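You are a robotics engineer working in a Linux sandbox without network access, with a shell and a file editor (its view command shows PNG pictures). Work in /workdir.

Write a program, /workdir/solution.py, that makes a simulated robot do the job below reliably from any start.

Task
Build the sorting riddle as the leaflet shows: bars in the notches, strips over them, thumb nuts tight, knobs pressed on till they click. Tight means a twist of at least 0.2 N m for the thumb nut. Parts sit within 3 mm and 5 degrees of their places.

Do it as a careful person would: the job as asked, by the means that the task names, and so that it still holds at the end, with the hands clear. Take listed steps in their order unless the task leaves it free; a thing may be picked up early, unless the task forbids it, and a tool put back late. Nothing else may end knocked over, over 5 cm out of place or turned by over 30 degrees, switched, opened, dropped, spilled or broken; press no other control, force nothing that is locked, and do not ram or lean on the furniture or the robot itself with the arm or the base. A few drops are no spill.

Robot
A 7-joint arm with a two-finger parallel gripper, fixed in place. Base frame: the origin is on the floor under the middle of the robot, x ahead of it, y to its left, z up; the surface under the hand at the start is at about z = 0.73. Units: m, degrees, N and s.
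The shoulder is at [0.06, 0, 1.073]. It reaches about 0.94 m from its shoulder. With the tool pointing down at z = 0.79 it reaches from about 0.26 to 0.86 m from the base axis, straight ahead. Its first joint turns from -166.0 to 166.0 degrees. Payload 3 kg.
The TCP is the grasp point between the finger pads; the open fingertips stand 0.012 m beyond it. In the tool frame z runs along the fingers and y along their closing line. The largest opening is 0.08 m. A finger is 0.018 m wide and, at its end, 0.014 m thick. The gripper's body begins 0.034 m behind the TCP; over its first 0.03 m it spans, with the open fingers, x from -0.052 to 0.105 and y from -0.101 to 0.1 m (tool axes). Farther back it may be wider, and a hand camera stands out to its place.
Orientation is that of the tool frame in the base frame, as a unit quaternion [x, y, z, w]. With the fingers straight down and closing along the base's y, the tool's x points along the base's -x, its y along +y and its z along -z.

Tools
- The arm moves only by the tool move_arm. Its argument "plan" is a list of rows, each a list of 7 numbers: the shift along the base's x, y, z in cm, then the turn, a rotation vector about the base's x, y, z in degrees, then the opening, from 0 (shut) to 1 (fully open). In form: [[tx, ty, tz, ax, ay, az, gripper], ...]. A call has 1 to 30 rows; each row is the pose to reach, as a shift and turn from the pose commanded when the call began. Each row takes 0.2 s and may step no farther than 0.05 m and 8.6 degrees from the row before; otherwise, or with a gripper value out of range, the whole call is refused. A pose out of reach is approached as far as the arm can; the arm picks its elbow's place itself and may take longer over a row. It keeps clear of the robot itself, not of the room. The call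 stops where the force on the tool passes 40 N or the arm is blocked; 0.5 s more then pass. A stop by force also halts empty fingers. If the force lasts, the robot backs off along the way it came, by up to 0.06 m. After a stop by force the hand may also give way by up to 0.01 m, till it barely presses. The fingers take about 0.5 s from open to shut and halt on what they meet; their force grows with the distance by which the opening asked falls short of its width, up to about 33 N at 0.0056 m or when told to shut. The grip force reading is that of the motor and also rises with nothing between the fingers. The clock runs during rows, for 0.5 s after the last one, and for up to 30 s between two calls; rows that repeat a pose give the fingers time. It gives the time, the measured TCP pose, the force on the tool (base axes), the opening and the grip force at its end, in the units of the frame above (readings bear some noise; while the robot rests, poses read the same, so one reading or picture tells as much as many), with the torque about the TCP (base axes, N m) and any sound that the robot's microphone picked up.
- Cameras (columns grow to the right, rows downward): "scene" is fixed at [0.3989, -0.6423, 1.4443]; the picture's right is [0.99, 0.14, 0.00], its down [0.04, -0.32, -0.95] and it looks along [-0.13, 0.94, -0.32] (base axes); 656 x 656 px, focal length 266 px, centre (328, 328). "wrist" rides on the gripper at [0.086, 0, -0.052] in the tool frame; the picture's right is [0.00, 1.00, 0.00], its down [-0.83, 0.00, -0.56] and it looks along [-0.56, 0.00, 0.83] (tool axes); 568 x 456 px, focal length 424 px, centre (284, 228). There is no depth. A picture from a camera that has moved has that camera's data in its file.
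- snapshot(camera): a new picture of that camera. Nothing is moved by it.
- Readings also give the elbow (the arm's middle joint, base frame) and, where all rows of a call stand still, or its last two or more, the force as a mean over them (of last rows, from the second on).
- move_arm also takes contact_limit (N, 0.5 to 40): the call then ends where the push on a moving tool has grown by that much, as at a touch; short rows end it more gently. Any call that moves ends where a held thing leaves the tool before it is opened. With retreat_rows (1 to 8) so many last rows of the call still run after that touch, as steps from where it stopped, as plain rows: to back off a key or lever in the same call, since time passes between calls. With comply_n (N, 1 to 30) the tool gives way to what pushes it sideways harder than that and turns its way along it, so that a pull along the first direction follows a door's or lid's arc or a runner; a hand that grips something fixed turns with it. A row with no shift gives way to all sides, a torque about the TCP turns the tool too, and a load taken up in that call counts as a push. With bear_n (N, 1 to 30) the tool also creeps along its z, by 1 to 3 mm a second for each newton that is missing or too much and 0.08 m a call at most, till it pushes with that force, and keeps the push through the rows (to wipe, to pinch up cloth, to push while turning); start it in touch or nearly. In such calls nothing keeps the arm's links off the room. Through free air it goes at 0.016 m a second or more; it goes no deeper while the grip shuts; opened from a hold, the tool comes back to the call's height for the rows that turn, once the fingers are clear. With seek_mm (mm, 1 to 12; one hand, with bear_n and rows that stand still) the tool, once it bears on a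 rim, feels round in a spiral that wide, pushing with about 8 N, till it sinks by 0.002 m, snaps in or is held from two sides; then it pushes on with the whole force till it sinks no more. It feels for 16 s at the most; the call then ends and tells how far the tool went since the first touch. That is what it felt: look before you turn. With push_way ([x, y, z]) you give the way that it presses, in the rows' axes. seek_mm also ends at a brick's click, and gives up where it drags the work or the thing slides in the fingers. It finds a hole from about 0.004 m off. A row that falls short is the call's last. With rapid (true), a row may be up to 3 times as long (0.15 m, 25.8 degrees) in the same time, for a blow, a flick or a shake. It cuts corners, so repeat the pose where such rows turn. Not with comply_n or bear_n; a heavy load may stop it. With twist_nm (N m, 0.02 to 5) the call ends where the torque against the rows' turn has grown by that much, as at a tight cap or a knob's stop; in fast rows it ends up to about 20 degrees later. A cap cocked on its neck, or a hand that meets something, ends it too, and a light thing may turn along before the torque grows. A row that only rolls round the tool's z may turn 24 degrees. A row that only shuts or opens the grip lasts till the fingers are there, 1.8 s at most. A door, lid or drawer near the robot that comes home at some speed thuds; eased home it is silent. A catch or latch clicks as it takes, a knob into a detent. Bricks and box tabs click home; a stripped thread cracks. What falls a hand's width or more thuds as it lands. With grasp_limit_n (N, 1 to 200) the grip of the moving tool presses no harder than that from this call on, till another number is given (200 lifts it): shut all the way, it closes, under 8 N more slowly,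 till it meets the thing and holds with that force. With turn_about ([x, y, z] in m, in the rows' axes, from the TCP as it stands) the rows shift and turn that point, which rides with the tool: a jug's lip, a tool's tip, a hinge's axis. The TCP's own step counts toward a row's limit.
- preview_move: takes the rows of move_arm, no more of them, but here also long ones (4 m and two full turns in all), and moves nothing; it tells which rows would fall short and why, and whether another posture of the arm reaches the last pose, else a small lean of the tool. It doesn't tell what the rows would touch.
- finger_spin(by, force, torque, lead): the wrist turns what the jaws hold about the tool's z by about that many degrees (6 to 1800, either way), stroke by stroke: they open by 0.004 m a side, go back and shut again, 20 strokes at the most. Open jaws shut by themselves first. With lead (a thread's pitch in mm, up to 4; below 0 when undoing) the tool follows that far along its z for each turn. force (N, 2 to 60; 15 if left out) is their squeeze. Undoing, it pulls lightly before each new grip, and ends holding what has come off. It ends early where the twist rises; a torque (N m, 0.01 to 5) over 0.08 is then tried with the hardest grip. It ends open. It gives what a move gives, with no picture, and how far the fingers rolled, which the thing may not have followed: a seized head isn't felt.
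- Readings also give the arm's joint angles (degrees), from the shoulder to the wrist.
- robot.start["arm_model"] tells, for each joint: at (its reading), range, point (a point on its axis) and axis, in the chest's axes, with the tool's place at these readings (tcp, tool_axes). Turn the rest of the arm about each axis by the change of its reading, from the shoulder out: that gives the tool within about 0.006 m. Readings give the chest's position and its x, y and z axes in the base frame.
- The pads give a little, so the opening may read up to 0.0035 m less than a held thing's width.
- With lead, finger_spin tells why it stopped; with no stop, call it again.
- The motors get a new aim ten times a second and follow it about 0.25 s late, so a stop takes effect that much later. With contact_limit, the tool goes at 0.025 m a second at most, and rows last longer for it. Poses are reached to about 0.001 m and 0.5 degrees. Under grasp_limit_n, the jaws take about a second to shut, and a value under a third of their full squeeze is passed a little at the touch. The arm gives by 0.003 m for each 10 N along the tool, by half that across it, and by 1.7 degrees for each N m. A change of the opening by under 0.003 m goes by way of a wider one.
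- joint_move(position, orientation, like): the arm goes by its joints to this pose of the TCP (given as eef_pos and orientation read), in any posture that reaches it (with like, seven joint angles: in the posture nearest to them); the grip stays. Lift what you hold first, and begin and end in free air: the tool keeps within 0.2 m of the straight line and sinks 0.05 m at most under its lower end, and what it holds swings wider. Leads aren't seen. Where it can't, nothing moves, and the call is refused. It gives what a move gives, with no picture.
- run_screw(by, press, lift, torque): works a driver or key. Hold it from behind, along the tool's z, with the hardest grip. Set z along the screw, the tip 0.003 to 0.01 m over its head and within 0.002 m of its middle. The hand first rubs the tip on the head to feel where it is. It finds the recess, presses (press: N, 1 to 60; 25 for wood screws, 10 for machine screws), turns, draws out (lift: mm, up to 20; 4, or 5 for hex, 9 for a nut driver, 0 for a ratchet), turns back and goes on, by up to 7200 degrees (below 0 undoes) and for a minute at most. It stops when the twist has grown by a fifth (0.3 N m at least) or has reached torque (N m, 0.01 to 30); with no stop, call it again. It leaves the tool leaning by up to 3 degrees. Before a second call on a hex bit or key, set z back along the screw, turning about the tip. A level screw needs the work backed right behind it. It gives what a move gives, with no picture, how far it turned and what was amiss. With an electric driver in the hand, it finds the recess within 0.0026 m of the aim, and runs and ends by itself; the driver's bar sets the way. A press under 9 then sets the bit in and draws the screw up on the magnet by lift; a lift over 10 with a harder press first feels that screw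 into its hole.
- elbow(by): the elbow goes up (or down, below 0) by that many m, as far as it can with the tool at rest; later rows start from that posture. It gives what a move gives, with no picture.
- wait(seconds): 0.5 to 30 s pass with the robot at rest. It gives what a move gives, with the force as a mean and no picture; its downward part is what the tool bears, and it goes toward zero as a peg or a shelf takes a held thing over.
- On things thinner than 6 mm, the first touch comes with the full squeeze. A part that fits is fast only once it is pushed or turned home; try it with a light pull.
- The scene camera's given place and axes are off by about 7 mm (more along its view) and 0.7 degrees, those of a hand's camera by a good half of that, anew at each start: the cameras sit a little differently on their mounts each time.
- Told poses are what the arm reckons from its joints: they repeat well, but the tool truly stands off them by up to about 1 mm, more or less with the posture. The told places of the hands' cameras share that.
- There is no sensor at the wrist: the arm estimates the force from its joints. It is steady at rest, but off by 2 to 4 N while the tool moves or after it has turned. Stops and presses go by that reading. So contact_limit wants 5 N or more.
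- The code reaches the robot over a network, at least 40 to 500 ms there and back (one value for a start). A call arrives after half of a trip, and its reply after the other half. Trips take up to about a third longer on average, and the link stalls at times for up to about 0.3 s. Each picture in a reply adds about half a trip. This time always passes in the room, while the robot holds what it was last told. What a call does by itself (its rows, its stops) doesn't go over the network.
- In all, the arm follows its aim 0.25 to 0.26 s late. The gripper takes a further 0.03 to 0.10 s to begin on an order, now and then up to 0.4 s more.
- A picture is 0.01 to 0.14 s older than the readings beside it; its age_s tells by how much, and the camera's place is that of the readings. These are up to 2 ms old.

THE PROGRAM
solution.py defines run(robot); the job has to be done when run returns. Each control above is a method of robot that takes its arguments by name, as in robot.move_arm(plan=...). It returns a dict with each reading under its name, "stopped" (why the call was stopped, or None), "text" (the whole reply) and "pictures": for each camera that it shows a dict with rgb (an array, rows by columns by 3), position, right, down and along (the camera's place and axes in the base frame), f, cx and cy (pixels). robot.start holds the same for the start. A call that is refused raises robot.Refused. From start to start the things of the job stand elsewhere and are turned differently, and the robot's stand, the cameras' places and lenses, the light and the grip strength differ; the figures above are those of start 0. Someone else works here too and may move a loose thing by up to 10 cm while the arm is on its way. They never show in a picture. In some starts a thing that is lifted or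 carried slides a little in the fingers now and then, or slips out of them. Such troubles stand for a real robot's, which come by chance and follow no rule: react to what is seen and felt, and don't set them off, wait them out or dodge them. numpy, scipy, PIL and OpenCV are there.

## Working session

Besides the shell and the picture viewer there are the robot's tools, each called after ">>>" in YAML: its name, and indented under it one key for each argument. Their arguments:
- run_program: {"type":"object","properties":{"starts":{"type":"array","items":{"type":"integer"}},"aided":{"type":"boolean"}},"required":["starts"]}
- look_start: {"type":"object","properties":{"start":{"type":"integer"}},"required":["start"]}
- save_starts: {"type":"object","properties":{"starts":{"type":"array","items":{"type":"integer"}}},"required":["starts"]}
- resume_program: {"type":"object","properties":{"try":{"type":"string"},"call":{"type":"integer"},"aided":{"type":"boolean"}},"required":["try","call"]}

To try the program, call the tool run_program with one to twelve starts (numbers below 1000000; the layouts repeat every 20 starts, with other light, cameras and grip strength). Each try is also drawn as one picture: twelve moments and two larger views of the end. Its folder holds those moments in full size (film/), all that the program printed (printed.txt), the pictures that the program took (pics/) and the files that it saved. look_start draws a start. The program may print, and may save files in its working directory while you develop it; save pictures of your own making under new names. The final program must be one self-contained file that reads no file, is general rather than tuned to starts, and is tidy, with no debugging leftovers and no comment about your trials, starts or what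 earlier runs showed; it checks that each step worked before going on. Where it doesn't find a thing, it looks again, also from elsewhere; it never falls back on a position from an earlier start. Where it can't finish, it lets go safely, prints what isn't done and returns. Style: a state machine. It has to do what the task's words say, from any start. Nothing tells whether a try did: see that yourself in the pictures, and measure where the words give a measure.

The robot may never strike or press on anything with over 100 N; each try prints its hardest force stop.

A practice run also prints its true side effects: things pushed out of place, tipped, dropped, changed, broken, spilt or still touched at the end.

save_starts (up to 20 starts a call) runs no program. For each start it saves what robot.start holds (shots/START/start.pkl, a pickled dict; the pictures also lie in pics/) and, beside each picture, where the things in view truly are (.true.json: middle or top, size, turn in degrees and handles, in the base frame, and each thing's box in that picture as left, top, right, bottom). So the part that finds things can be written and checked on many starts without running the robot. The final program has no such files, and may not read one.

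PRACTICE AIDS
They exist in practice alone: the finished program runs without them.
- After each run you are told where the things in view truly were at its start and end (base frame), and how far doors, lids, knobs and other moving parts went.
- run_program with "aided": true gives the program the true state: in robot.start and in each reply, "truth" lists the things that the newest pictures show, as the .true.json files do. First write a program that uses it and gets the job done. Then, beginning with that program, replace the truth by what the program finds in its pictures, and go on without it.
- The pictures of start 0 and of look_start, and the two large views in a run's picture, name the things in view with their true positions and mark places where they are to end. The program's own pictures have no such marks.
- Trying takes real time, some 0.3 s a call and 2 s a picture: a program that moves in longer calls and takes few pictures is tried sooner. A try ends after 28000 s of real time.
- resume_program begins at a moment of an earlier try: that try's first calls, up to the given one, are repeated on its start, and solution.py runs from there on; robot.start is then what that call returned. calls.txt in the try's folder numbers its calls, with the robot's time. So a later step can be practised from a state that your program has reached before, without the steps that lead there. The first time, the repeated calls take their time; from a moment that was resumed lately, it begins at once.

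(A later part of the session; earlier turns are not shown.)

>>> run_program:
  starts: [61,62,67,70,75,79]
  aided: true

```text
start 61: the program ran to its end; ended at 284 s after 141 calls; force stops 0; side effects: none; picture: runs/037_start61/film.png
truly, at the start (base frame, m): aluminium bar middle [0.501, 0.175, 0.753], turned 0.0 degrees; aluminium bar middle [0.535, 0.178, 0.753], turned 0.0 degrees; aluminium bar middle [0.568, 0.182, 0.753], turned 0.0 degrees; aluminium bar middle [0.602, 0.185, 0.753], turned 0.0 degrees; aluminium bar middle [0.636, 0.189, 0.753], turned 0.0 degrees; aluminium bar middle [0.67, 0.192, 0.753], turned 0.0 degrees; aluminium bar middle [0.704, 0.195, 0.753], turned 0.0 degrees; clamp strip middle [0.405, -0.078, 0.735], turned 69.0 degrees; clamp strip middle [0.488, -0.528, 0.735], turned 38.0 degrees; thumb nut middle [0.768, -0.271, 0.737], turned 20.0 degrees; thumb nut middle [0.789, -0.331, 0.737], turned 106.0 degrees; thumb nut middle [0.479, -0.246, 0.737], turned 22.0 degrees; thumb nut middle [0.453, -0.412, 0.737], turned 3.0 degrees; red knob middle [0.742, -0.431, 0.747], turned -162.0 degrees; red knob middle [0.567, -0.289, 0.747], turned -118.0 degrees; bar rest middle [0.602, 0.185, 0.741], turned -84.0 degrees
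truly, at the end (base frame, m): aluminium bar middle [0.501, 0.175, 0.753], turned 6.0 degrees; aluminium bar middle [0.535, 0.178, 0.753], turned 6.0 degrees; aluminium bar middle [0.568, 0.182, 0.753], turned 6.0 degrees; aluminium bar middle [0.598, -0.145, 0.755], turned -8.0 degrees; aluminium bar middle [0.678, -0.12, 0.76], turned 0.0 degrees; clamp strip middle [0.405, -0.078, 0.735], turned 69.0 degrees; clamp strip middle [0.488, -0.528, 0.735], turned 38.0 degrees; thumb nut middle [0.768, -0.271, 0.737], turned 20.0 degrees; thumb nut middle [0.789, -0.331, 0.737], turned 106.0 degrees; thumb nut middle [0.479, -0.246, 0.737], turned 22.0 degrees; thumb nut middle [0.453, -0.412, 0.737], turned 3.0 degrees; red knob middle [0.742, -0.431, 0.747], turned -162.0 degrees; red knob middle [0.567, -0.289, 0.747], turned -118.0 degrees; riddle frame middle [0.618, -0.12, 0.757], turned -90.0 degrees; leaflet middle [0.907, 0.005, 0.863], turned -71.0 degrees; bar rest middle [0.602, 0.185, 0.741], turned -84.0 degrees
bar 1: the part is not in the fingers
bar 2: the part is not in the fingers
Gave up: there is no free place to set the part down. Not done: bar 2, bar 3, bar 4, bar 5, bar 6, bar 7, clamp strip 1, clamp strip 2, thumb nut 1, thumb nut 2, thumb nut 3, thumb nut 4, knob 1, knob 2.
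real 298 s

start 62: the program ran to its end; ended at 944 s after 513 calls; force stops 0; side effects: riddle nut2 is still touched; picture: runs/037_start62/film.png
truly, at the start (base frame, m): aluminium bar middle [0.288, 0.496, 0.753], turned 0.0 degrees; aluminium bar middle [0.318, 0.512, 0.753], turned 0.0 degrees; aluminium bar middle [0.348, 0.528, 0.753], turned 0.0 degrees; aluminium bar middle [0.378, 0.544, 0.753], turned 0.0 degrees; aluminium bar middle [0.408, 0.56, 0.753], turned 0.0 degrees; aluminium bar middle [0.438, 0.576, 0.753], turned 0.0 degrees; aluminium bar middle [0.468, 0.592, 0.753], turned 0.0 degrees; clamp strip middle [0.807, -0.035, 0.735], turned -154.0 degrees; clamp strip middle [0.707, 0.197, 0.735], turned 41.0 degrees; thumb nut middle [0.469, 0.225, 0.737], turned 27.0 degrees; thumb nut middle [0.545, 0.032, 0.737], turned -14.0 degrees; thumb nut middle [0.507, 0.18, 0.737], turned -126.0 degrees; thumb nut middle [0.716, 0.04, 0.737], turned 83.0 degrees; red knob middle [0.895, 0.296, 0.747], turned 79.0 degrees; red knob middle [0.785, 0.153, 0.747], turned 116.0 degrees
truly, at the end (base frame, m): aluminium bar middle [0.564, 0.324, 0.761], turned 45.0 degrees; aluminium bar middle [0.55, 0.31, 0.761], turned -135.0 degrees; aluminium bar middle [0.635, 0.395, 0.761], turned 45.0 degrees; aluminium bar middle [0.593, 0.352, 0.76], turned -175.0 degrees; aluminium bar middle [0.578, 0.338, 0.761], turned 45.0 degrees; clamp strip middle [0.522, 0.424, 0.771], turned 45.0 degrees; clamp strip middle [0.663, 0.281, 0.771], turned 45.0 degrees; thumb nut middle [0.461, 0.363, 0.801], turned 30.0 degrees; red knob middle [0.895, 0.296, 0.747], turned 79.0 degrees; riddle frame middle [0.593, 0.352, 0.757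], turned -45.0 degrees; bar rest middle [0.378, 0.544, 0.741], turned -62.0 degrees; leaflet middle [0.812, 0.589, 0.863], turned -53.0 degrees
bar 1: the part is not in the fingers
bar 2: the part is not in the fingers
bar 3: the part is not in the fingers
bar 4: the part is not in the fingers
clamp strip 1: the part is not in the fingers
clamp strip 2: the part is not in the fingers
The riddle is built.
real 716 s

start 67: the program ran to its end; ended at 511 s after 268 calls; force stops 0; side effects: none; picture: runs/037_start67/film.png
truly, at the start (base frame, m): aluminium bar middle [0.241, 0.576, 0.753], turned 0.0 degrees; aluminium bar middle [0.275, 0.582, 0.753], turned 0.0 degrees; aluminium bar middle [0.308, 0.589, 0.753], turned 0.0 degrees; aluminium bar middle [0.341, 0.596, 0.753], turned 0.0 degrees; aluminium bar middle [0.375, 0.603, 0.753], turned 0.0 degrees; aluminium bar middle [0.408, 0.61, 0.753], turned 0.0 degrees; aluminium bar middle [0.441, 0.617, 0.753], turned 0.0 degrees; clamp strip middle [0.66, 0.26, 0.735], turned 43.0 degrees; clamp strip middle [0.749, 0.256, 0.735], turned 43.0 degrees; thumb nut middle [0.442, 0.259, 0.737], turned -100.0 degrees; thumb nut middle [0.925, 0.149, 0.737], turned 68.0 degrees; thumb nut middle [0.549, 0.051, 0.737], turned 21.0 degrees; thumb nut middle [0.774, 0.192, 0.737], turned 48.0 degrees; red knob middle [0.875, 0.25, 0.747], turned -150.0 degrees; red knob middle [0.664, 0.111, 0.747], turned 80.0 degrees; riddle frame middle [0.557, 0.387, 0.757], turned -45.0 degrees
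truly, at the end (base frame, m): aluminium bar middle [0.241, 0.576, 0.753], turned 8.0 degrees; aluminium bar middle [0.274, 0.582, 0.753], turned 8.0 degrees; aluminium bar middle [0.515, 0.412, 0.759], turned 140.0 degrees; aluminium bar middle [0.558, 0.388, 0.76], turned 45.0 degrees; aluminium bar middle [0.571, 0.402, 0.76], turned -107.0 degrees; aluminium bar middle [0.6, 0.43, 0.76], turned -110.0 degrees; aluminium bar middle [0.586, 0.416, 0.76], turned -110.0 degrees; thumb nut middle [0.442, 0.259, 0.737], turned -100.0 degrees; thumb nut middle [0.925, 0.149, 0.737], turned 68.0 degrees; red knob middle [0.875, 0.25, 0.747], turned -150.0 degrees; riddle frame middle [0.557, 0.388, 0.757], turned -45.0 degrees; bar rest middle [0.341, 0.596, 0.741], turned -79.0 degrees; leaflet middle [0.746, 0.628, 0.863], turned -44.0 degrees
bar 3: the part is not in the fingers
bar 4: the part is not in the fingers
bar 5: the part is not in the fingers
Gave up: there is no free place to set the part down. Not done: bar 5, bar 6, bar 7, clamp strip 1, clamp strip 2, thumb nut 1, thumb nut 2, thumb nut 3, thumb nut 4, knob 1, knob 2.
real 396 s

start 70: the program ran to its end; ended at 1410 s after 539 calls; force stops 0; side effects: none; picture: runs/037_start70/film.png
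truly, at the start (base frame, m): aluminium bar middle [0.076, 0.66, 0.753], turned 0.0 degrees; aluminium bar middle [0.104, 0.68, 0.753], turned 0.0 degrees; aluminium bar middle [0.132, 0.699, 0.753], turned 0.0 degrees; aluminium bar middle [0.16, 0.718, 0.753], turned 0.0 degrees; aluminium bar middle [0.188, 0.738, 0.753], turned 0.0 degrees; aluminium bar middle [0.216, 0.757, 0.753], turned 0.0 degrees; aluminium bar middle [0.244, 0.777, 0.753], turned 0.0 degrees; clamp strip middle [0.468, 0.362, 0.735], turned 53.0 degrees; clamp strip middle [0.556, 0.124, 0.735], turned 28.0 degrees; thumb nut middle [0.724, 0.462, 0.737], turned -130.0 degrees; thumb nut middle [0.351, 0.279, 0.737], turned -117.0 degrees; thumb nut middle [0.742, 0.375, 0.737], turned 158.0 degrees; thumb nut middle [0.242, 0.476, 0.737], turned 55.0 degrees; red knob middle [0.521, 0.616, 0.747], turned -114.0 degrees; red knob middle [0.567, 0.494, 0.747], turned 43.0 degrees
truly, at the end (base frame, m): aluminium bar middle [0.423, 0.607, 0.761], turned -135.0 degrees; aluminium bar middle [0.381, 0.565, 0.761], turned -135.0 degrees; aluminium bar middle [0.38, 0.606, 0.758], turned 135.0 degrees; aluminium bar middle [0.16, 0.718, 0.753], turned -115.0 degrees; aluminium bar middle [0.188, 0.738, 0.753], turned -115.0 degrees; aluminium bar middle [0.409, 0.593, 0.76], turned 45.0 degrees; aluminium bar middle [0.394, 0.578, 0.76], turned -135.0 degrees; clamp strip middle [0.468, 0.362, 0.735], turned 53.0 degrees; clamp strip middle [0.556, 0.124, 0.735], turned 28.0 degrees; thumb nut middle [0.724, 0.462, 0.737], turned -130.0 degrees; thumb nut middle [0.351, 0.279, 0.737], turned -117.0 degrees; thumb nut middle [0.742, 0.375, 0.737], turned 158.0 degrees; thumb nut middle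 [0.242, 0.476, 0.737], turned 55.0 degrees; red knob middle [0.521, 0.616, 0.747], turned -114.0 degrees; red knob middle [0.567, 0.494, 0.747], turned 43.0 degrees
bar 5: the part is not in the fingers
bar 5: no grip is in reach and clear
bar 5: no grip is in reach and clear
bar 5: no grip is in reach and clear
bar 5: no grip is in reach and clear
bar 5: no grip is in reach and clear
Gave up: no bar is to be found. Not done: bar 5, bar 6, bar 7, clamp strip 1, clamp strip 2, thumb nut 1, thumb nut 2, thumb nut 3, thumb nut 4, knob 1, knob 2.
real 1229 s

start 75: the program ran to its end; ended at 650 s after 369 calls; force stops 0; side effects: riddle nut2 is still touched; picture: runs/037_start75/film.png
truly, at the start (base frame, m): aluminium bar middle [0.305, 0.574, 0.753], turned 0.0 degrees; aluminium bar middle [0.329, 0.598, 0.753], turned 0.0 degrees; aluminium bar middle [0.354, 0.622, 0.753], turned 0.0 degrees; aluminium bar middle [0.378, 0.645, 0.753], turned 0.0 degrees; aluminium bar middle [0.403, 0.669, 0.753], turned 0.0 degrees; aluminium bar middle [0.427, 0.693, 0.753], turned 0.0 degrees; aluminium bar middle [0.452, 0.716, 0.753], turned 0.0 degrees; clamp strip middle [0.335, 0.281, 0.735], turned -46.0 degrees; clamp strip middle [0.582, 0.188, 0.735], turned -138.0 degrees; thumb nut middle [0.75, 0.344, 0.737], turned -104.0 degrees; thumb nut middle [0.478, 0.022, 0.737], turned -175.0 degrees; thumb nut middle [0.722, 0.436, 0.737], turned -36.0 degrees; thumb nut middle [0.821, 0.007, 0.737], turned -26.0 degrees; red knob middle [0.733, 0.102, 0.747], turned 104.0 degrees; red knob middle [0.675, 0.037, 0.747], turned -50.0 degrees; bar rest middle [0.378, 0.645, 0.741], turned -46.0 degrees
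truly, at the end (base frame, m): aluminium bar middle [0.6, 0.43, 0.761], turned -135.0 degrees; aluminium bar middle [0.544, 0.374, 0.76], turned 162.0 degrees; aluminium bar middle [0.529, 0.359, 0.761], turned -135.0 degrees; aluminium bar middle [0.557, 0.388, 0.761], turned 45.0 degrees; aluminium bar middle [0.514, 0.345, 0.761], turned -135.0 degrees; clamp strip middle [0.487, 0.459, 0.771], turned -135.0 degrees; clamp strip middle [0.628, 0.317, 0.771], turned 45.0 degrees; thumb nut middle [0.75, 0.344, 0.737], turned -104.0 degrees; thumb nut middle [0.426, 0.399, 0.8], turned -130.0 degrees; thumb nut middle [0.722, 0.436, 0.737], turned -36.0 degrees; thumb nut middle [0.821, 0.007, 0.737], turned -26.0 degrees; red knob middle [0.733, 0.102, 0.747], turned 104.0 degrees; riddle frame middle [0.557, 0.388, 0.757], turned -45.0 degrees; bar rest middle [0.378, 0.645, 0.741], turned -46.0 degrees; leaflet middle [0.798, 0.612, 0.863], turned -51.0 degrees
bar 4: the part is not in the fingers
clamp strip 1: the part is not in the fingers
The riddle is built.
real 501 s

start 79: the program ran to its end; ended at 870 s after 512 calls; force stops 0; side effects: riddle nut1 is still touched; picture: runs/037_start79/film.png
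truly, at the start (base frame, m): aluminium bar middle [0.227, 0.453, 0.753], turned 0.0 degrees; aluminium bar middle [0.238, 0.484, 0.753], turned 0.0 degrees; aluminium bar middle [0.25, 0.516, 0.753], turned 0.0 degrees; aluminium bar middle [0.262, 0.548, 0.753], turned 0.0 degrees; aluminium bar middle [0.274, 0.58, 0.753], turned 0.0 degrees; aluminium bar middle [0.286, 0.612, 0.753], turned 0.0 degrees; aluminium bar middle [0.297, 0.644, 0.753], turned 0.0 degrees; clamp strip middle [0.829, 0.036, 0.735], turned 25.0 degrees; clamp strip middle [0.802, 0.324, 0.735], turned 157.0 degrees; thumb nut middle [0.641, 0.205, 0.737], turned 77.0 degrees; thumb nut middle [0.711, 0.467, 0.737], turned 109.0 degrees; thumb nut middle [0.789, 0.223, 0.737], turned -154.0 degrees; thumb nut middle [0.712, 0.24, 0.737], turned 40.0 degrees; red knob middle [0.539, 0.185, 0.747], turned 145.0 degrees; red knob middle [0.721, 0.059, 0.747], turned 56.0 degrees; riddle frame middle [0.522, 0.423, 0.757], turned -45.0 degrees
truly, at the end (base frame, m): aluminium bar middle [0.493, 0.395, 0.761], turned -135.0 degrees; aluminium bar middle [0.479, 0.381, 0.761], turned 45.0 degrees; aluminium bar middle [0.507, 0.409, 0.761], turned 45.0 degrees; aluminium bar middle [0.564, 0.465, 0.761], turned -135.0 degrees; aluminium bar middle [0.551, 0.451, 0.761], turned 45.0 degrees; aluminium bar middle [0.535, 0.437, 0.761], turned 45.0 degrees; aluminium bar middle [0.522, 0.423, 0.761], turned 45.0 degrees; clamp strip middle [0.452, 0.494, 0.771], turned -135.0 degrees; clamp strip middle [0.593, 0.353, 0.771], turned 45.0 degrees; thumb nut middle [0.39, 0.433, 0.8], turned 108.0 degrees; thumb nut middle [0.711, 0.467, 0.737], turned 109.0 degrees; thumb nut middle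 [0.789, 0.223, 0.737], turned -154.0 degrees; thumb nut middle [0.712, 0.24, 0.737], turned 40.0 degrees; red knob middle [0.539, 0.185, 0.747], turned 145.0 degrees; red knob middle [0.721, 0.059, 0.747], turned 56.0 degrees; riddle frame middle [0.522, 0.423, 0.757], turned -45.0 degrees
bar 1: the part is not in the fingers
bar 3: the part is not in the fingers
bar 4: the part is not in the fingers
clamp strip 1: the part is not in the fingers
clamp strip 2: the part is not in the fingers
The riddle is built.
real 679 s
```

```bash
cd /workdir && ls && wc -l src/*.py && cat dev/b.sh && cat src/10_head.py src/20_geometry.py src/30_arm.py
```

```text
dev
pics
runs
shots
solution.py
src
start0
tmp
   33 src/10_head.py
   96 src/20_geometry.py
  181 src/30_arm.py
  171 src/40_camera.py
  202 src/50_shapes.py
  153 src/60_eyes.py
  215 src/70_bench.py
  585 src/80_job.py
 1636 total
#!/bin/bash
# b.sh [clean | extra python line]
cd /workdir
cat src/*.py > tmp/clean.py
if [ "$1" = clean ]; then cat src/*.py > solution.py; else (cat src/*.py dev/patch.py; echo "$1") > solution.py; fi
python3 -c "import solution"
"""Builds the sorting riddle: bars, clamp strips, thumb nuts, knobs.

The hand camera sweeps the table and is calibrated against the riddle frame. Each part
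is then found by its colour, measured by fitting its outline, gripped in a way that is in
reach and clear of its neighbours, measured again in the fingers, fitted and checked.

Poses are 4 x 4 matrices; lengths are in m and angles in degrees, unless mm are named.
"""
import itertools
from collections import Counter
from dataclasses import dataclass
from typing import Callable, NamedTuple, Optional

import cv2
import numpy as np
from scipy.optimize import least_squares
from scipy.spatial import KDTree
from scipy.spatial.transform import Rotation

MM = 0.001
TABLE_Z = 0.73
MAX_GAP = 0.08
FINGERTIP = 12 * MM     # how far the fingertips stand beyond the TCP


class Trouble(Exception):
    """A step went wrong in a way that a fresh look and another attempt may mend."""


class GiveUp(Exception):
    """The job cannot be finished."""


# ---------------------------------------------------------------- geometry

def pose(position=(0, 0, 0), rotation=np.eye(3)):
    matrix = np.eye(4)
    matrix[:3, :3], matrix[:3, 3] = rotation, position
    return matrix


def shift(x=0.0, y=0.0, z=0.0):
    return pose((x, y, z))


def turn(x=0.0, y=0.0, z=0.0):
    """The turn by a rotation vector."""
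    return pose(rotation=Rotation.from_rotvec([x, y, z], degrees=True).as_matrix())


def inverse(matrix):
    rotation = matrix[:3, :3].T
    return pose(-rotation @ matrix[:3, 3], rotation)


def apply(matrix, points):
    return np.asarray(points) @ matrix[:3, :3].T + matrix[:3, 3]


def rotation_vector(matrix):
    return Rotation.from_matrix(matrix[:3, :3]).as_rotvec(degrees=True)


def difference(start, end):
    """The shift and the turn, in the base's axes, from one pose to another."""
    return end[:3, 3] - start[:3, 3], rotation_vector(end @ inverse(start))


def displaced(start, offset, rotation=(0, 0, 0)):
    """A pose shifted and turned on the spot, in the base's axes."""
    return pose(start[:3, 3] + offset, turn(*rotation)[:3, :3] @ start[:3, :3])


def raised(start, height):
    return shift(z=height) @ start


def heading(vector):
    return np.degrees(np.arctan2(vector[1], vector[0]))


def unit(vectors):
    return vectors / np.linalg.norm(vectors, axis=-1, keepdims=True)


def distance(a, b):
    """The distance between two poses."""
    return np.linalg.norm(a[:3, 3] - b[:3, 3])


def tilt(matrix):
    """How far a pose's z axis leans from the upright."""
    return np.degrees(np.arccos(np.clip(matrix[2, 2], -1, 1)))


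def boxes(*corners):
    """Boxes as an array of lowest and highest corners, from opposite corners in mm."""
    return np.sort(np.array(corners, float), axis=1) * MM


def skin(solid, spacing):
    """Points all over the faces of boxes."""
    faces = []
    for low, high in solid:
        grid = np.stack(np.meshgrid(*[np.linspace(a, b, int((b - a) / spacing) + 2)
                                      for a, b in zip(low, high)]), -1).reshape(-1, 3)
        faces.append(grid[((grid == low) | (grid == high)).any(1)])
    return np.vstack(faces)


def gap_to(points, solid, enough):
    """The least distance from points to boxes, or enough if it is more than that."""
    near = ((points > solid[:, 0].min(0) - enough) & (points < solid[:, 1].max(0) + enough)).all(1)
    outside = np.maximum(solid[:, 0] - points[near, None], points[near, None] - solid[:, 1])
    return np.linalg.norm(outside.clip(0), axis=2).min(initial=enough)


def hidden(points, eye, solid, margin):
    """Which points lie behind one of the boxes, grown by the margin, seen from the eye."""
    ray = (eye - points)[:, None] + 1e-12
    a = (solid[:, 0] - margin - points[:, None]) / ray
    b = (solid[:, 1] + margin - points[:, None]) / ray
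    enter, leave = np.minimum(a, b).max(2), np.maximum(a, b).min(2)
    return ((enter < leave) & (leave > 0) & (enter < 1)).any(1)


DOWN = turn(y=180)


# ---------------------------------------------------------------- the arm

def finger_boxes(gap):
    """The fingers in the tool's axes; they grow thicker towards the palm."""
    inner = gap / 2 / MM
    return boxes(*[((-width, side * inner, front), (width, side * (inner + thickness), back))
                   for side in (1, -1)
                   for width, thickness, front, back in ((9, 14.5, 12, -6), (10, 21, -6, -16), (11, 27, -16, -34))])


HAND_SKIN = np.vstack([
    skin(boxes(((-19, -98, -33), (19, 98, -40)),          # palm
               ((-22, -103, -41), (22, 103, -55)),
               ((-26, -103, -58), (26, 103, -67)),
               ((-54, -19, -43), (-30, 19, -84)),         # box on its back
               ((78, -15, -45), (97, 15, -54)),           # camera
               ((67, -15, -55), (107, 15, -85)),
               ((30, -5, -66), (66, 5, -96))), 10 * MM),  # its stalk
    skin(boxes(((-33, -103, -76), (33, 103, -115)),       # back of the palm
               ((-35, -95, -115), (35, 50, -160)),        # last link
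               ((-50, -50, -108), (50, 50, -160)),
               ((-60, -60, -170), (60, 60, -260))), 25 * MM)])
WRIST_SKIN = 0.075 * unit(skin(boxes(((-1, -1, -1), (1, 1, 1))), 0.4 * MM))


class Arm:
    """Moves the tool to poses, and keeps track of the pose last commanded."""

    ROWS_PER_CALL = 24
    ROW_TURN = 8.0
    SPIN_RANGE = (-100.0, 196.0)
    MOST_LEAN = 50.5
    EASY_STRETCH, FULL_STRETCH = 0.700, 0.716

    def __init__(self, robot):
        self.robot = robot
        self.shoulder = np.add(robot.start["chest position"], robot.start["arm_model"]["point"][0])
        self.heard = ""
        self.read(robot.start)
        self.aim = self.tcp
        self.opening = min(self.gap, MAX_GAP)

    def read(self, reply):
        self.reply = reply
        self.tcp = pose(reply["eef_pos"], Rotation.from_quat(reply["orientation"]).as_matrix())
        self.gap = reply["finger_gap"]
        self.force = np.array(reply.get("mean force", reply["ft_force"]))
        self.heard += "".join(line for line in reply.get("text", "").splitlines() if line.startswith("heard"))

    def plan(self, steps):
        """The rows for pairs of pose and opening. A turn that passes half a circle goes on growing."""
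        rows, last = [], np.zeros(3)
        for target, opening in steps:
            offset, rotation = difference(self.aim, target)
            last = min((rotation, rotation - 360 * unit(rotation + 1e-9)), key=lambda r: np.linalg.norm(r - last))
            rows.append([float(value) for value in (*offset * 100, *last, opening / MAX_GAP)])
        return rows

    def can_follow(self, path):
        """Whether the robot expects to get through poses without falling short."""
        steps = [(target, self.opening) for target in path[::-1 - len(path) // self.ROWS_PER_CALL][::-1]]
        return "would fall short" not in self.robot.preview_move(plan=self.plan(steps))

    def follow(self, path, openings=None, **options):
        """Runs through poses a row apart. Returns why it stopped early, or None."""
        steps = list(zip(path, openings or [self.opening] * len(path)))
        for first in range(0, len(steps), self.ROWS_PER_CALL):
            batch = steps[first:first + self.ROWS_PER_CALL]
            self.read(self.robot.move_arm(plan=self.plan(batch), **options))
            target, self.opening = batch[-1]
            if stopped := self.reply["stopped"]:
                if "contact_limit" not in options:
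                    self.rest()
                self.aim = self.tcp
                return stopped
            self.aim = target
        return None

    def line(self, start, end, step):
        offset, rotation = difference(start, end)
        count = int(max(np.linalg.norm(offset) / step, np.linalg.norm(rotation) / self.ROW_TURN)) + 1
        return [displaced(start, offset * k / count, rotation * k / count) for k in range(1, count + 1)]

    def move(self, target, step=0.02, **options):
        return self.follow(self.line(self.aim, target, step), **options)

    def grip(self, gap, **options):
        return self.follow([self.aim], [gap], **options)

    def rest(self):
        self.read(self.robot.wait(seconds=0.5))

    def settle(self, target):
        """Goes to a pose and trims the aim till the tool reads as being there."""
        self.move(target, step=0.01)
        for _ in range(3):
            offset, rotation = difference(self.tcp, target)
            if np.linalg.norm(offset[:2]) < 0.3 * MM and np.linalg.norm(rotation) < 0.2:
                break
            self.move(displaced(self.aim, 0.7 * offset, 0.7 * rotation))

    def touch(self, target, expected, force=8):
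        """Goes down till it touches. A touch above the expected height is made sure of with more force."""
        if self.move(target, step=1.5 * MM, contact_limit=5) and self.tcp[2, 3] > expected:
            self.move(target, step=1 * MM, contact_limit=force)

    def seek(self):
        """Feels round for the way on to a stud or peg that the held part bears on; comes back if there is none."""
        start = self.aim
        self.read(self.robot.move_arm(plan=[[0.0] * 7] * 3, bear_n=6, seek_mm=3, push_way=[0.0, 0.0, -1.0]))
        self.aim = self.tcp
        if not self.reply["stopped"]:
            self.move(raised(start, self.tcp[2, 3] - start[2, 3]), step=1 * MM)

    def is_contorted(self):
        """Whether the upper arm has wound so far round that the joints lack room."""
        return abs(self.reply["joint angles"][2]) > 75

    def unwind(self):
        """Brings the elbow back over the shoulder. The tool has to be in free air, and ends where it was."""
        azimuth, *_, spin = self.polar(self.aim).tolist()
        self.read(self.robot.joint_move(position=self.aim[:3, 3].tolist(),
                                        orientation=Rotation.from_matrix(self.aim[:3, :3]).as_quat().tolist(),
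                                        like=[azimuth, 10, 0, 90, 0, 80, -spin]))
        self.aim = self.tcp

    def polar(self, tool):
        """A pose as azimuth, radius and height round the shoulder, lean (two values) and spin."""
        reach = tool[:3, 3] - self.shoulder
        azimuth = heading(reach)
        local = turn(z=-azimuth) @ tool @ DOWN
        axis = np.cross([0, 0, 1], local[:3, 2])
        lean = axis / max(np.linalg.norm(axis), 1e-9) * tilt(local)
        least = np.mean(self.SPIN_RANGE) - 180
        spin = (heading((turn(*-lean) @ local)[:3, 0]) - least) % 360 + least
        return np.array([azimuth, np.hypot(*reach[:2]), tool[2, 3], lean[0], lean[1], spin])

    def from_polar(self, azimuth, radius, height, lean_x=0.0, lean_y=0.0, spin=0.0):
        return (shift(*self.shoulder[:2]) @ turn(z=azimuth) @ shift(radius, 0, height)
                @ turn(lean_x, lean_y) @ turn(z=spin) @ DOWN)

    def spin(self, tool):
        return self.polar(tool)[5]

    def arc(self, start, end, inward, step):
        """A path round the shoulder, bowed in towards it, on which the wrist stays within its range."""
        a, b = self.polar(start), self.polar(end)

        def at(share):
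            return self.from_polar(*(a + (b - a) * share - [0, inward * np.sin(np.pi * share), 0, 0, 0, 0]))

        steps = [difference(at(k / 8), at((k + 1) / 8)) for k in range(8)]
        rows = 8 * max(max(np.linalg.norm(o) / step, np.linalg.norm(r) / self.ROW_TURN) for o, r in steps)
        return [at(share) for share in np.linspace(0, 1, int(rows) + 2)[1:]]

    def wrist(self, tool):
        """Where the wrist joint is for a pose of the tool."""
        flange, axis = apply(tool, [0, 0, -0.207]), tool[:3, 2]
        inward = self.shoulder - flange
        return flange + 0.088 * unit(inward - axis * (inward @ axis))

    def stretch(self, tool):
        return np.linalg.norm(self.wrist(tool) - self.shoulder)

    def reaches(self, tool):
        (low, high), lean = self.SPIN_RANGE, tilt(tool @ DOWN)
        return (lean < self.MOST_LEAN and 0.2 + 0.0024 * lean < self.stretch(tool) < self.FULL_STRETCH
                and low < self.spin(tool) < high)

    def lifted(self, tool, height):
        """A pose raised to a height, and drawn in if it would be out of reach there."""
        tool = raised(tool, height - tool[2, 3])
        excess = max(self.stretch(tool) - self.FULL_STRETCH + 1 * MM, 0)
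        return displaced(tool, 1.2 * excess * unit((self.shoulder - tool[:3, 3]) * [1, 1, 0]))

    def body(self, tool, gap):
        """Points on the fingers, the hand and the wrist."""
        hand = np.vstack([skin(finger_boxes(gap), 4 * MM), HAND_SKIN])
        return np.vstack([apply(tool, hand), self.wrist(tool) + WRIST_SKIN])
```

```bash
cd /workdir && cat src/70_bench.py
```

```text
# ---------------------------------------------------------------- planning

class Bench:
    """What is known of the things on the table."""

    def __init__(self):
        self.frame = self.leaflet = self.rest = None
        self.level = TABLE_Z
        self.parts = []

    def loose(self, kind):
        return [part for part in self.parts if part.kind is kind and part.seat is None]

    def follow_frame(self):
        for part in self.parts:
            if part.seat:
                part.pose = raised(self.frame @ part.seat.place, part.rise)

    def fixtures(self):
        things = ((self.frame, FRAME_SOLID), (self.leaflet, LEAFLET_SOLID), (self.rest, REST_SOLID))
        return [thing for thing in things if thing[0] is not None]

    def solids(self, but=None):
        return self.fixtures() + [(part.pose, part.kind.solid) for part in self.parts if part is not but]

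    def lookalikes(self, kind):
        """The known things that show a kind's colour, with a margin round them."""
        things = [(part.pose, part.kind.solid, 2 * MM) for part in self.parts if part.kind is kind]
        return [(where, solid + np.array([[-margin], [margin]]))
                for where, solid, margin in things + [(self.leaflet, LEAFLET_SOLID, 15 * MM)]]

    def clearance(self, points, but=None, enough=0.02):
        """How near points come to any thing but one part."""
        return min([enough] + [gap_to(apply(inverse(where), points), solid, enough)
                               for where, solid in self.solids(but)])


class Grip(NamedTuple):
    """A way to take a part: the part's pose is first turned round in itself, then the tool goes to hold."""
    part: Part
    around: np.ndarray
    hold: np.ndarray
    jaws: float

    @property
    def tool(self):
        return self.part.pose @ self.around @ self.hold


def ways_to_hold(kind):
    """Cost, turn of the part in itself, the tool's pose on it and how much higher it goes, cheapest first."""
    ways = []
    if kind.long:
        # Off the middle, so that the camera sees the part's near end.
        rolls = (0, 7, -7, 13, -13, 19, -19) if kind is BAR else (0, 180)
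        for flip, offset, roll, pitch in itertools.product(
                (0, 180), (66, 57, 48, 39, 30, 24, 18, 12, 6), rolls, (0, 10, -10, -20)):
            ways.append(((66 - offset) / 7 + abs(pitch), turn(z=flip) @ turn(x=roll),
                         shift(offset * MM - kind.size[0] / 2) @ turn(y=pitch) @ DOWN @ shift(z=-kind.depth), 0))
    else:
        leans = (0, 10, -10, 20, -20, 28, -28, 34, 40, *range(45, 181, 5), *range(-35, -180, -5))
        for spin, lean, high in itertools.product(range(0, 360, 15), leans, (0, 5)):
            ways.append((12 * bool(lean or high) + abs(lean) / 5 + max(abs(lean - 8) - 37, 0) + high, turn(z=spin),
                         shift(z=kind.depth - 5 * MM) @ turn(y=lean) @ DOWN @ shift(z=-5 * MM), high * MM))
    return sorted(ways, key=lambda way: way[0])


class Planner:
    """Chooses grips, poses and paths that are in reach and keep clear of things."""

    BEST_SPIN = 120.0

    def __init__(self, arm, bench):
        self.arm, self.bench = arm, bench
        self.failed_poses = []

    def strain(self, tool, jaws, part):
        """The cost of having the tool at a pose; infinite if it is out of reach or touches something."""
        if not self.arm.reaches(tool):
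            return np.inf
        body = self.arm.body(tool, jaws)
        clearance = self.bench.clearance(body, part)
        if clearance < 0.8 * MM or body[:, 2].min() < self.bench.level:
            return np.inf
        failures = sum(np.linalg.norm(offset[:2]) < 6 * MM and np.linalg.norm(rotation) < 25
                       for offset, rotation in (difference(tool, failed) for failed in self.failed_poses))
        return (max(self.arm.stretch(tool) - self.arm.EASY_STRETCH, 0) / (1.5 * MM)
                + max(3.5 * MM - clearance, 0) / (0.2 * MM) + max(10 * MM - clearance, 0) / (4 * MM)
                + abs(self.arm.spin(tool) - self.BEST_SPIN) / 100 + 8 * failures)

    def grip(self, parts):
        """The best grip on any of some parts, or None."""
        best, least = None, np.inf
        for cost, around, hold, high in ways_to_hold(parts[0].kind):
            if cost > least:
                break
            for part, (spare, extra) in itertools.product(parts, ((12 * MM, 0), (7 * MM, 2), (4 * MM, 7))):
                grip = Grip(part, around, hold, part.kind.size[1] + spare)
                tool = grip.tool
                price = cost + extra + 20 * abs(tool[2, 1]) + np.linalg.norm(tool[:3, 3] - self.arm.shoulder)
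                if price >= least or abs(tool[2, 1]) > 0.45 or tilt(tool @ DOWN) > self.arm.MOST_LEAN:
                    continue
                tips = apply(tool, skin(finger_boxes(grip.jaws), 1.0))[:, 2].min()
                lifted = raised(tool, max(self.bench.level + 1.3 * MM - tips, high))
                price += self.strain(lifted, grip.jaws, part)
                if price < least:
                    best, least = grip._replace(hold=inverse(part.pose @ around) @ lifted), price
        return best

    def clearing_grip(self, parts):
        """A grip on a loose part that has to be set aside before one of some parts can be taken, or None."""
        stock = self.bench.parts
        pairs = [(part, other) for part in parts for other in stock
                 if other is not part and other.seat is None and distance(part.pose, other.pose) < 0.25]
        for part, other in sorted(pairs, key=lambda pair: distance(pair[0].pose, pair[1].pose)):
            self.bench.parts = [thing for thing in stock if thing is not other]
            freed = self.grip([part])
            self.bench.parts = stock
            if freed and (grip := self.grip([other])):
                return grip
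        return None

    def shove(self, part):
        """The poses between which the shut fingers push a part to where it has most room, or None."""
        middle, outside = part.pose[:3, 3], skin(part.kind.solid, 5 * MM) @ part.pose[:3, :3].T
        others = np.vstack([apply(where, skin(solid, 5 * MM)) for where, solid in self.bench.solids(but=part)])
        walls = KDTree(others[others[:, 2] > middle[2] - 3 * MM, :2])
        best, least = None, np.inf
        for axes in (pose(middle) @ turn(z=angle) for angle in range(0, 360, 15)):
            way = axes[:3, 0]
            room = sum(min(walls.query((middle + outside / 2 + way * length)[:, :2])[0].min(), 0.03)
                       for length in (0.01, 0.02, 0.03))
            rear, top = (outside @ way).min(), outside[:, 2].max()
            for roll, behind, aside, high in itertools.product(
                    range(0, 360, 90), (12, 18, 24), (0, 4, -4, 8, -8), (-4 * MM, top - 9 * MM, top - 5 * MM)):
                start = axes @ shift(rear - behind * MM, aside * MM, high + FINGERTIP) @ turn(z=roll) @ DOWN
                cost = abs(aside) / 2 + (high / 2 - room) / MM
                cost += self.strain(start, 0, None) if cost < least else 0
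                if cost < least:
                    path = self.arm.line(start, displaced(start, way * (behind + 32) * MM), 0.01)
                    cost += max(self.strain(tool, 0, part) for tool in path)
                    if cost < least:
                        best, least = (start, path[-1]), cost
        return best

    def turn_at_seat(self, seat, part, held):
        """The best of the turns in which a held part fits its seat, or None."""
        def cost(around):
            tool = raised(self.bench.frame @ seat.place @ around @ inverse(held), 0.6 * seat.kind.hover)
            return self.strain(tool, part.kind.size[1] + 12 * MM, part)

        best = min((turn(z=angle) for angle in range(0, 360, 180 if seat.kind.long else 15)), key=cost)
        return best if np.isfinite(cost(best)) else None

    def free_places(self, part, held, jaws):
        """Poses to set a held part down in: as upright as the hand can lean, then near and roomy."""
        kind, spots = part.kind, []
        for spot in part.pose[:2, 3] + np.mgrid[-13:14, -13:14].reshape(2, -1).T * 0.03:
            reach = spot - self.arm.shoulder[:2]
            if 0.4 < np.linalg.norm(reach) < 0.72:
                yaw = heading(part.pose[:, 0]) + heading(reach) - self.arm.polar(part.pose)[0]
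                place = shift(*spot, self.bench.level) @ turn(z=yaw)
                room = self.bench.clearance(apply(place, skin(kind.solid, 0.02)), part, enough=0.13)
                if room > 0.03:
                    spots.append((distance(place, part.pose) - 4 * room, place))
        spots = [place for _, place in sorted(spots, key=lambda entry: entry[0])[:60]]
        for lean in (0,) if kind.long else (0, 7, -7, 14, -14, 20, -20, 90, -90, 100, -100, 108, -108):
            posture = turn(y=lean)
            posture[2, 3] = -apply(posture, skin(kind.solid, 1.0))[:, 2].min()
            for spot in spots:
                places = [spot @ turn(z=yaw) @ posture for yaw in range(0, 360, 180 if kind.long else 30)]
                strains = [self.strain(place @ inverse(held), jaws, part) for place in places]
                if np.isfinite(min(strains)):
                    yield places[np.argmin(strains)]

    def route(self, target, part=None, held=None):
        """The lowest clear path to a pose: up, round the shoulder and down. None if there is none."""
        start, jaws = self.arm.aim, max(self.arm.gap, self.arm.opening)
        load = np.empty((0, 3)) if held is None else apply(held, skin(part.kind.solid, 6 * MM))

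        def clear(tool):
            points = np.vstack([self.arm.body(tool, jaws), apply(tool, load)])
            return (self.arm.stretch(tool) < self.arm.FULL_STRETCH and points[:, 2].min() > self.bench.level + 0.011
                    and self.bench.clearance(points, None if held is None else part) > 0.011)

        for rise, inward in itertools.product((0, 0.012, 0.025, 0.04, 0.06, 0.08, 0.11, 0.15, 0.2), (0, 0.06, 0.14)):
            up, over = (self.arm.lifted(tool, max(start[2, 3], target[2, 3]) + rise) for tool in (start, target))
            if all(clear(tool) for tool in [up, *self.arm.arc(up, over, inward, 0.015)]):
                across = self.arm.arc(up, over, inward, 0.035 if held is None else 0.025)
                path = self.arm.line(start, up, 0.025) + across + self.arm.line(over, target, 0.025)
                if tilt(target @ DOWN) < 32 or self.arm.can_follow(path):
                    return path
        return None

    def viewpoint(self, point, spin, mount, away):
        """A pose of the tool that the arm can get to, from which the camera looks at a point, or None."""
        for aside, lean in itertools.product((0, -30, 30, -60, -120), (10, 0, 20, -12, 30)):
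            tool = turn(z=heading(point - self.arm.shoulder) + spin + aside) @ turn(y=lean) @ DOWN
            tool = pose(point, (tool @ mount)[:3, :3]) @ shift(z=-away) @ inverse(mount)
            if self.arm.reaches(tool) and self.bench.clearance(self.arm.body(tool, MAX_GAP)) > 0.015 and self.route(tool):
                return tool
        return None

    def stroke_range(self, tool, jaws, part):
        """How far the tool may roll back and on from a pose, in whole rows of a stroke."""
        def room(step):
            rows, spin = 0, self.arm.spin(tool)
            while -85 < spin - step * (rows + 1) < 180 and self.bench.clearance(
                    self.arm.body(tool @ turn(z=step * (rows + 1)), jaws), part) > 6 * MM:
                rows += 1
            return rows

        return room(-STROKE_ROW), room(STROKE_ROW)
```

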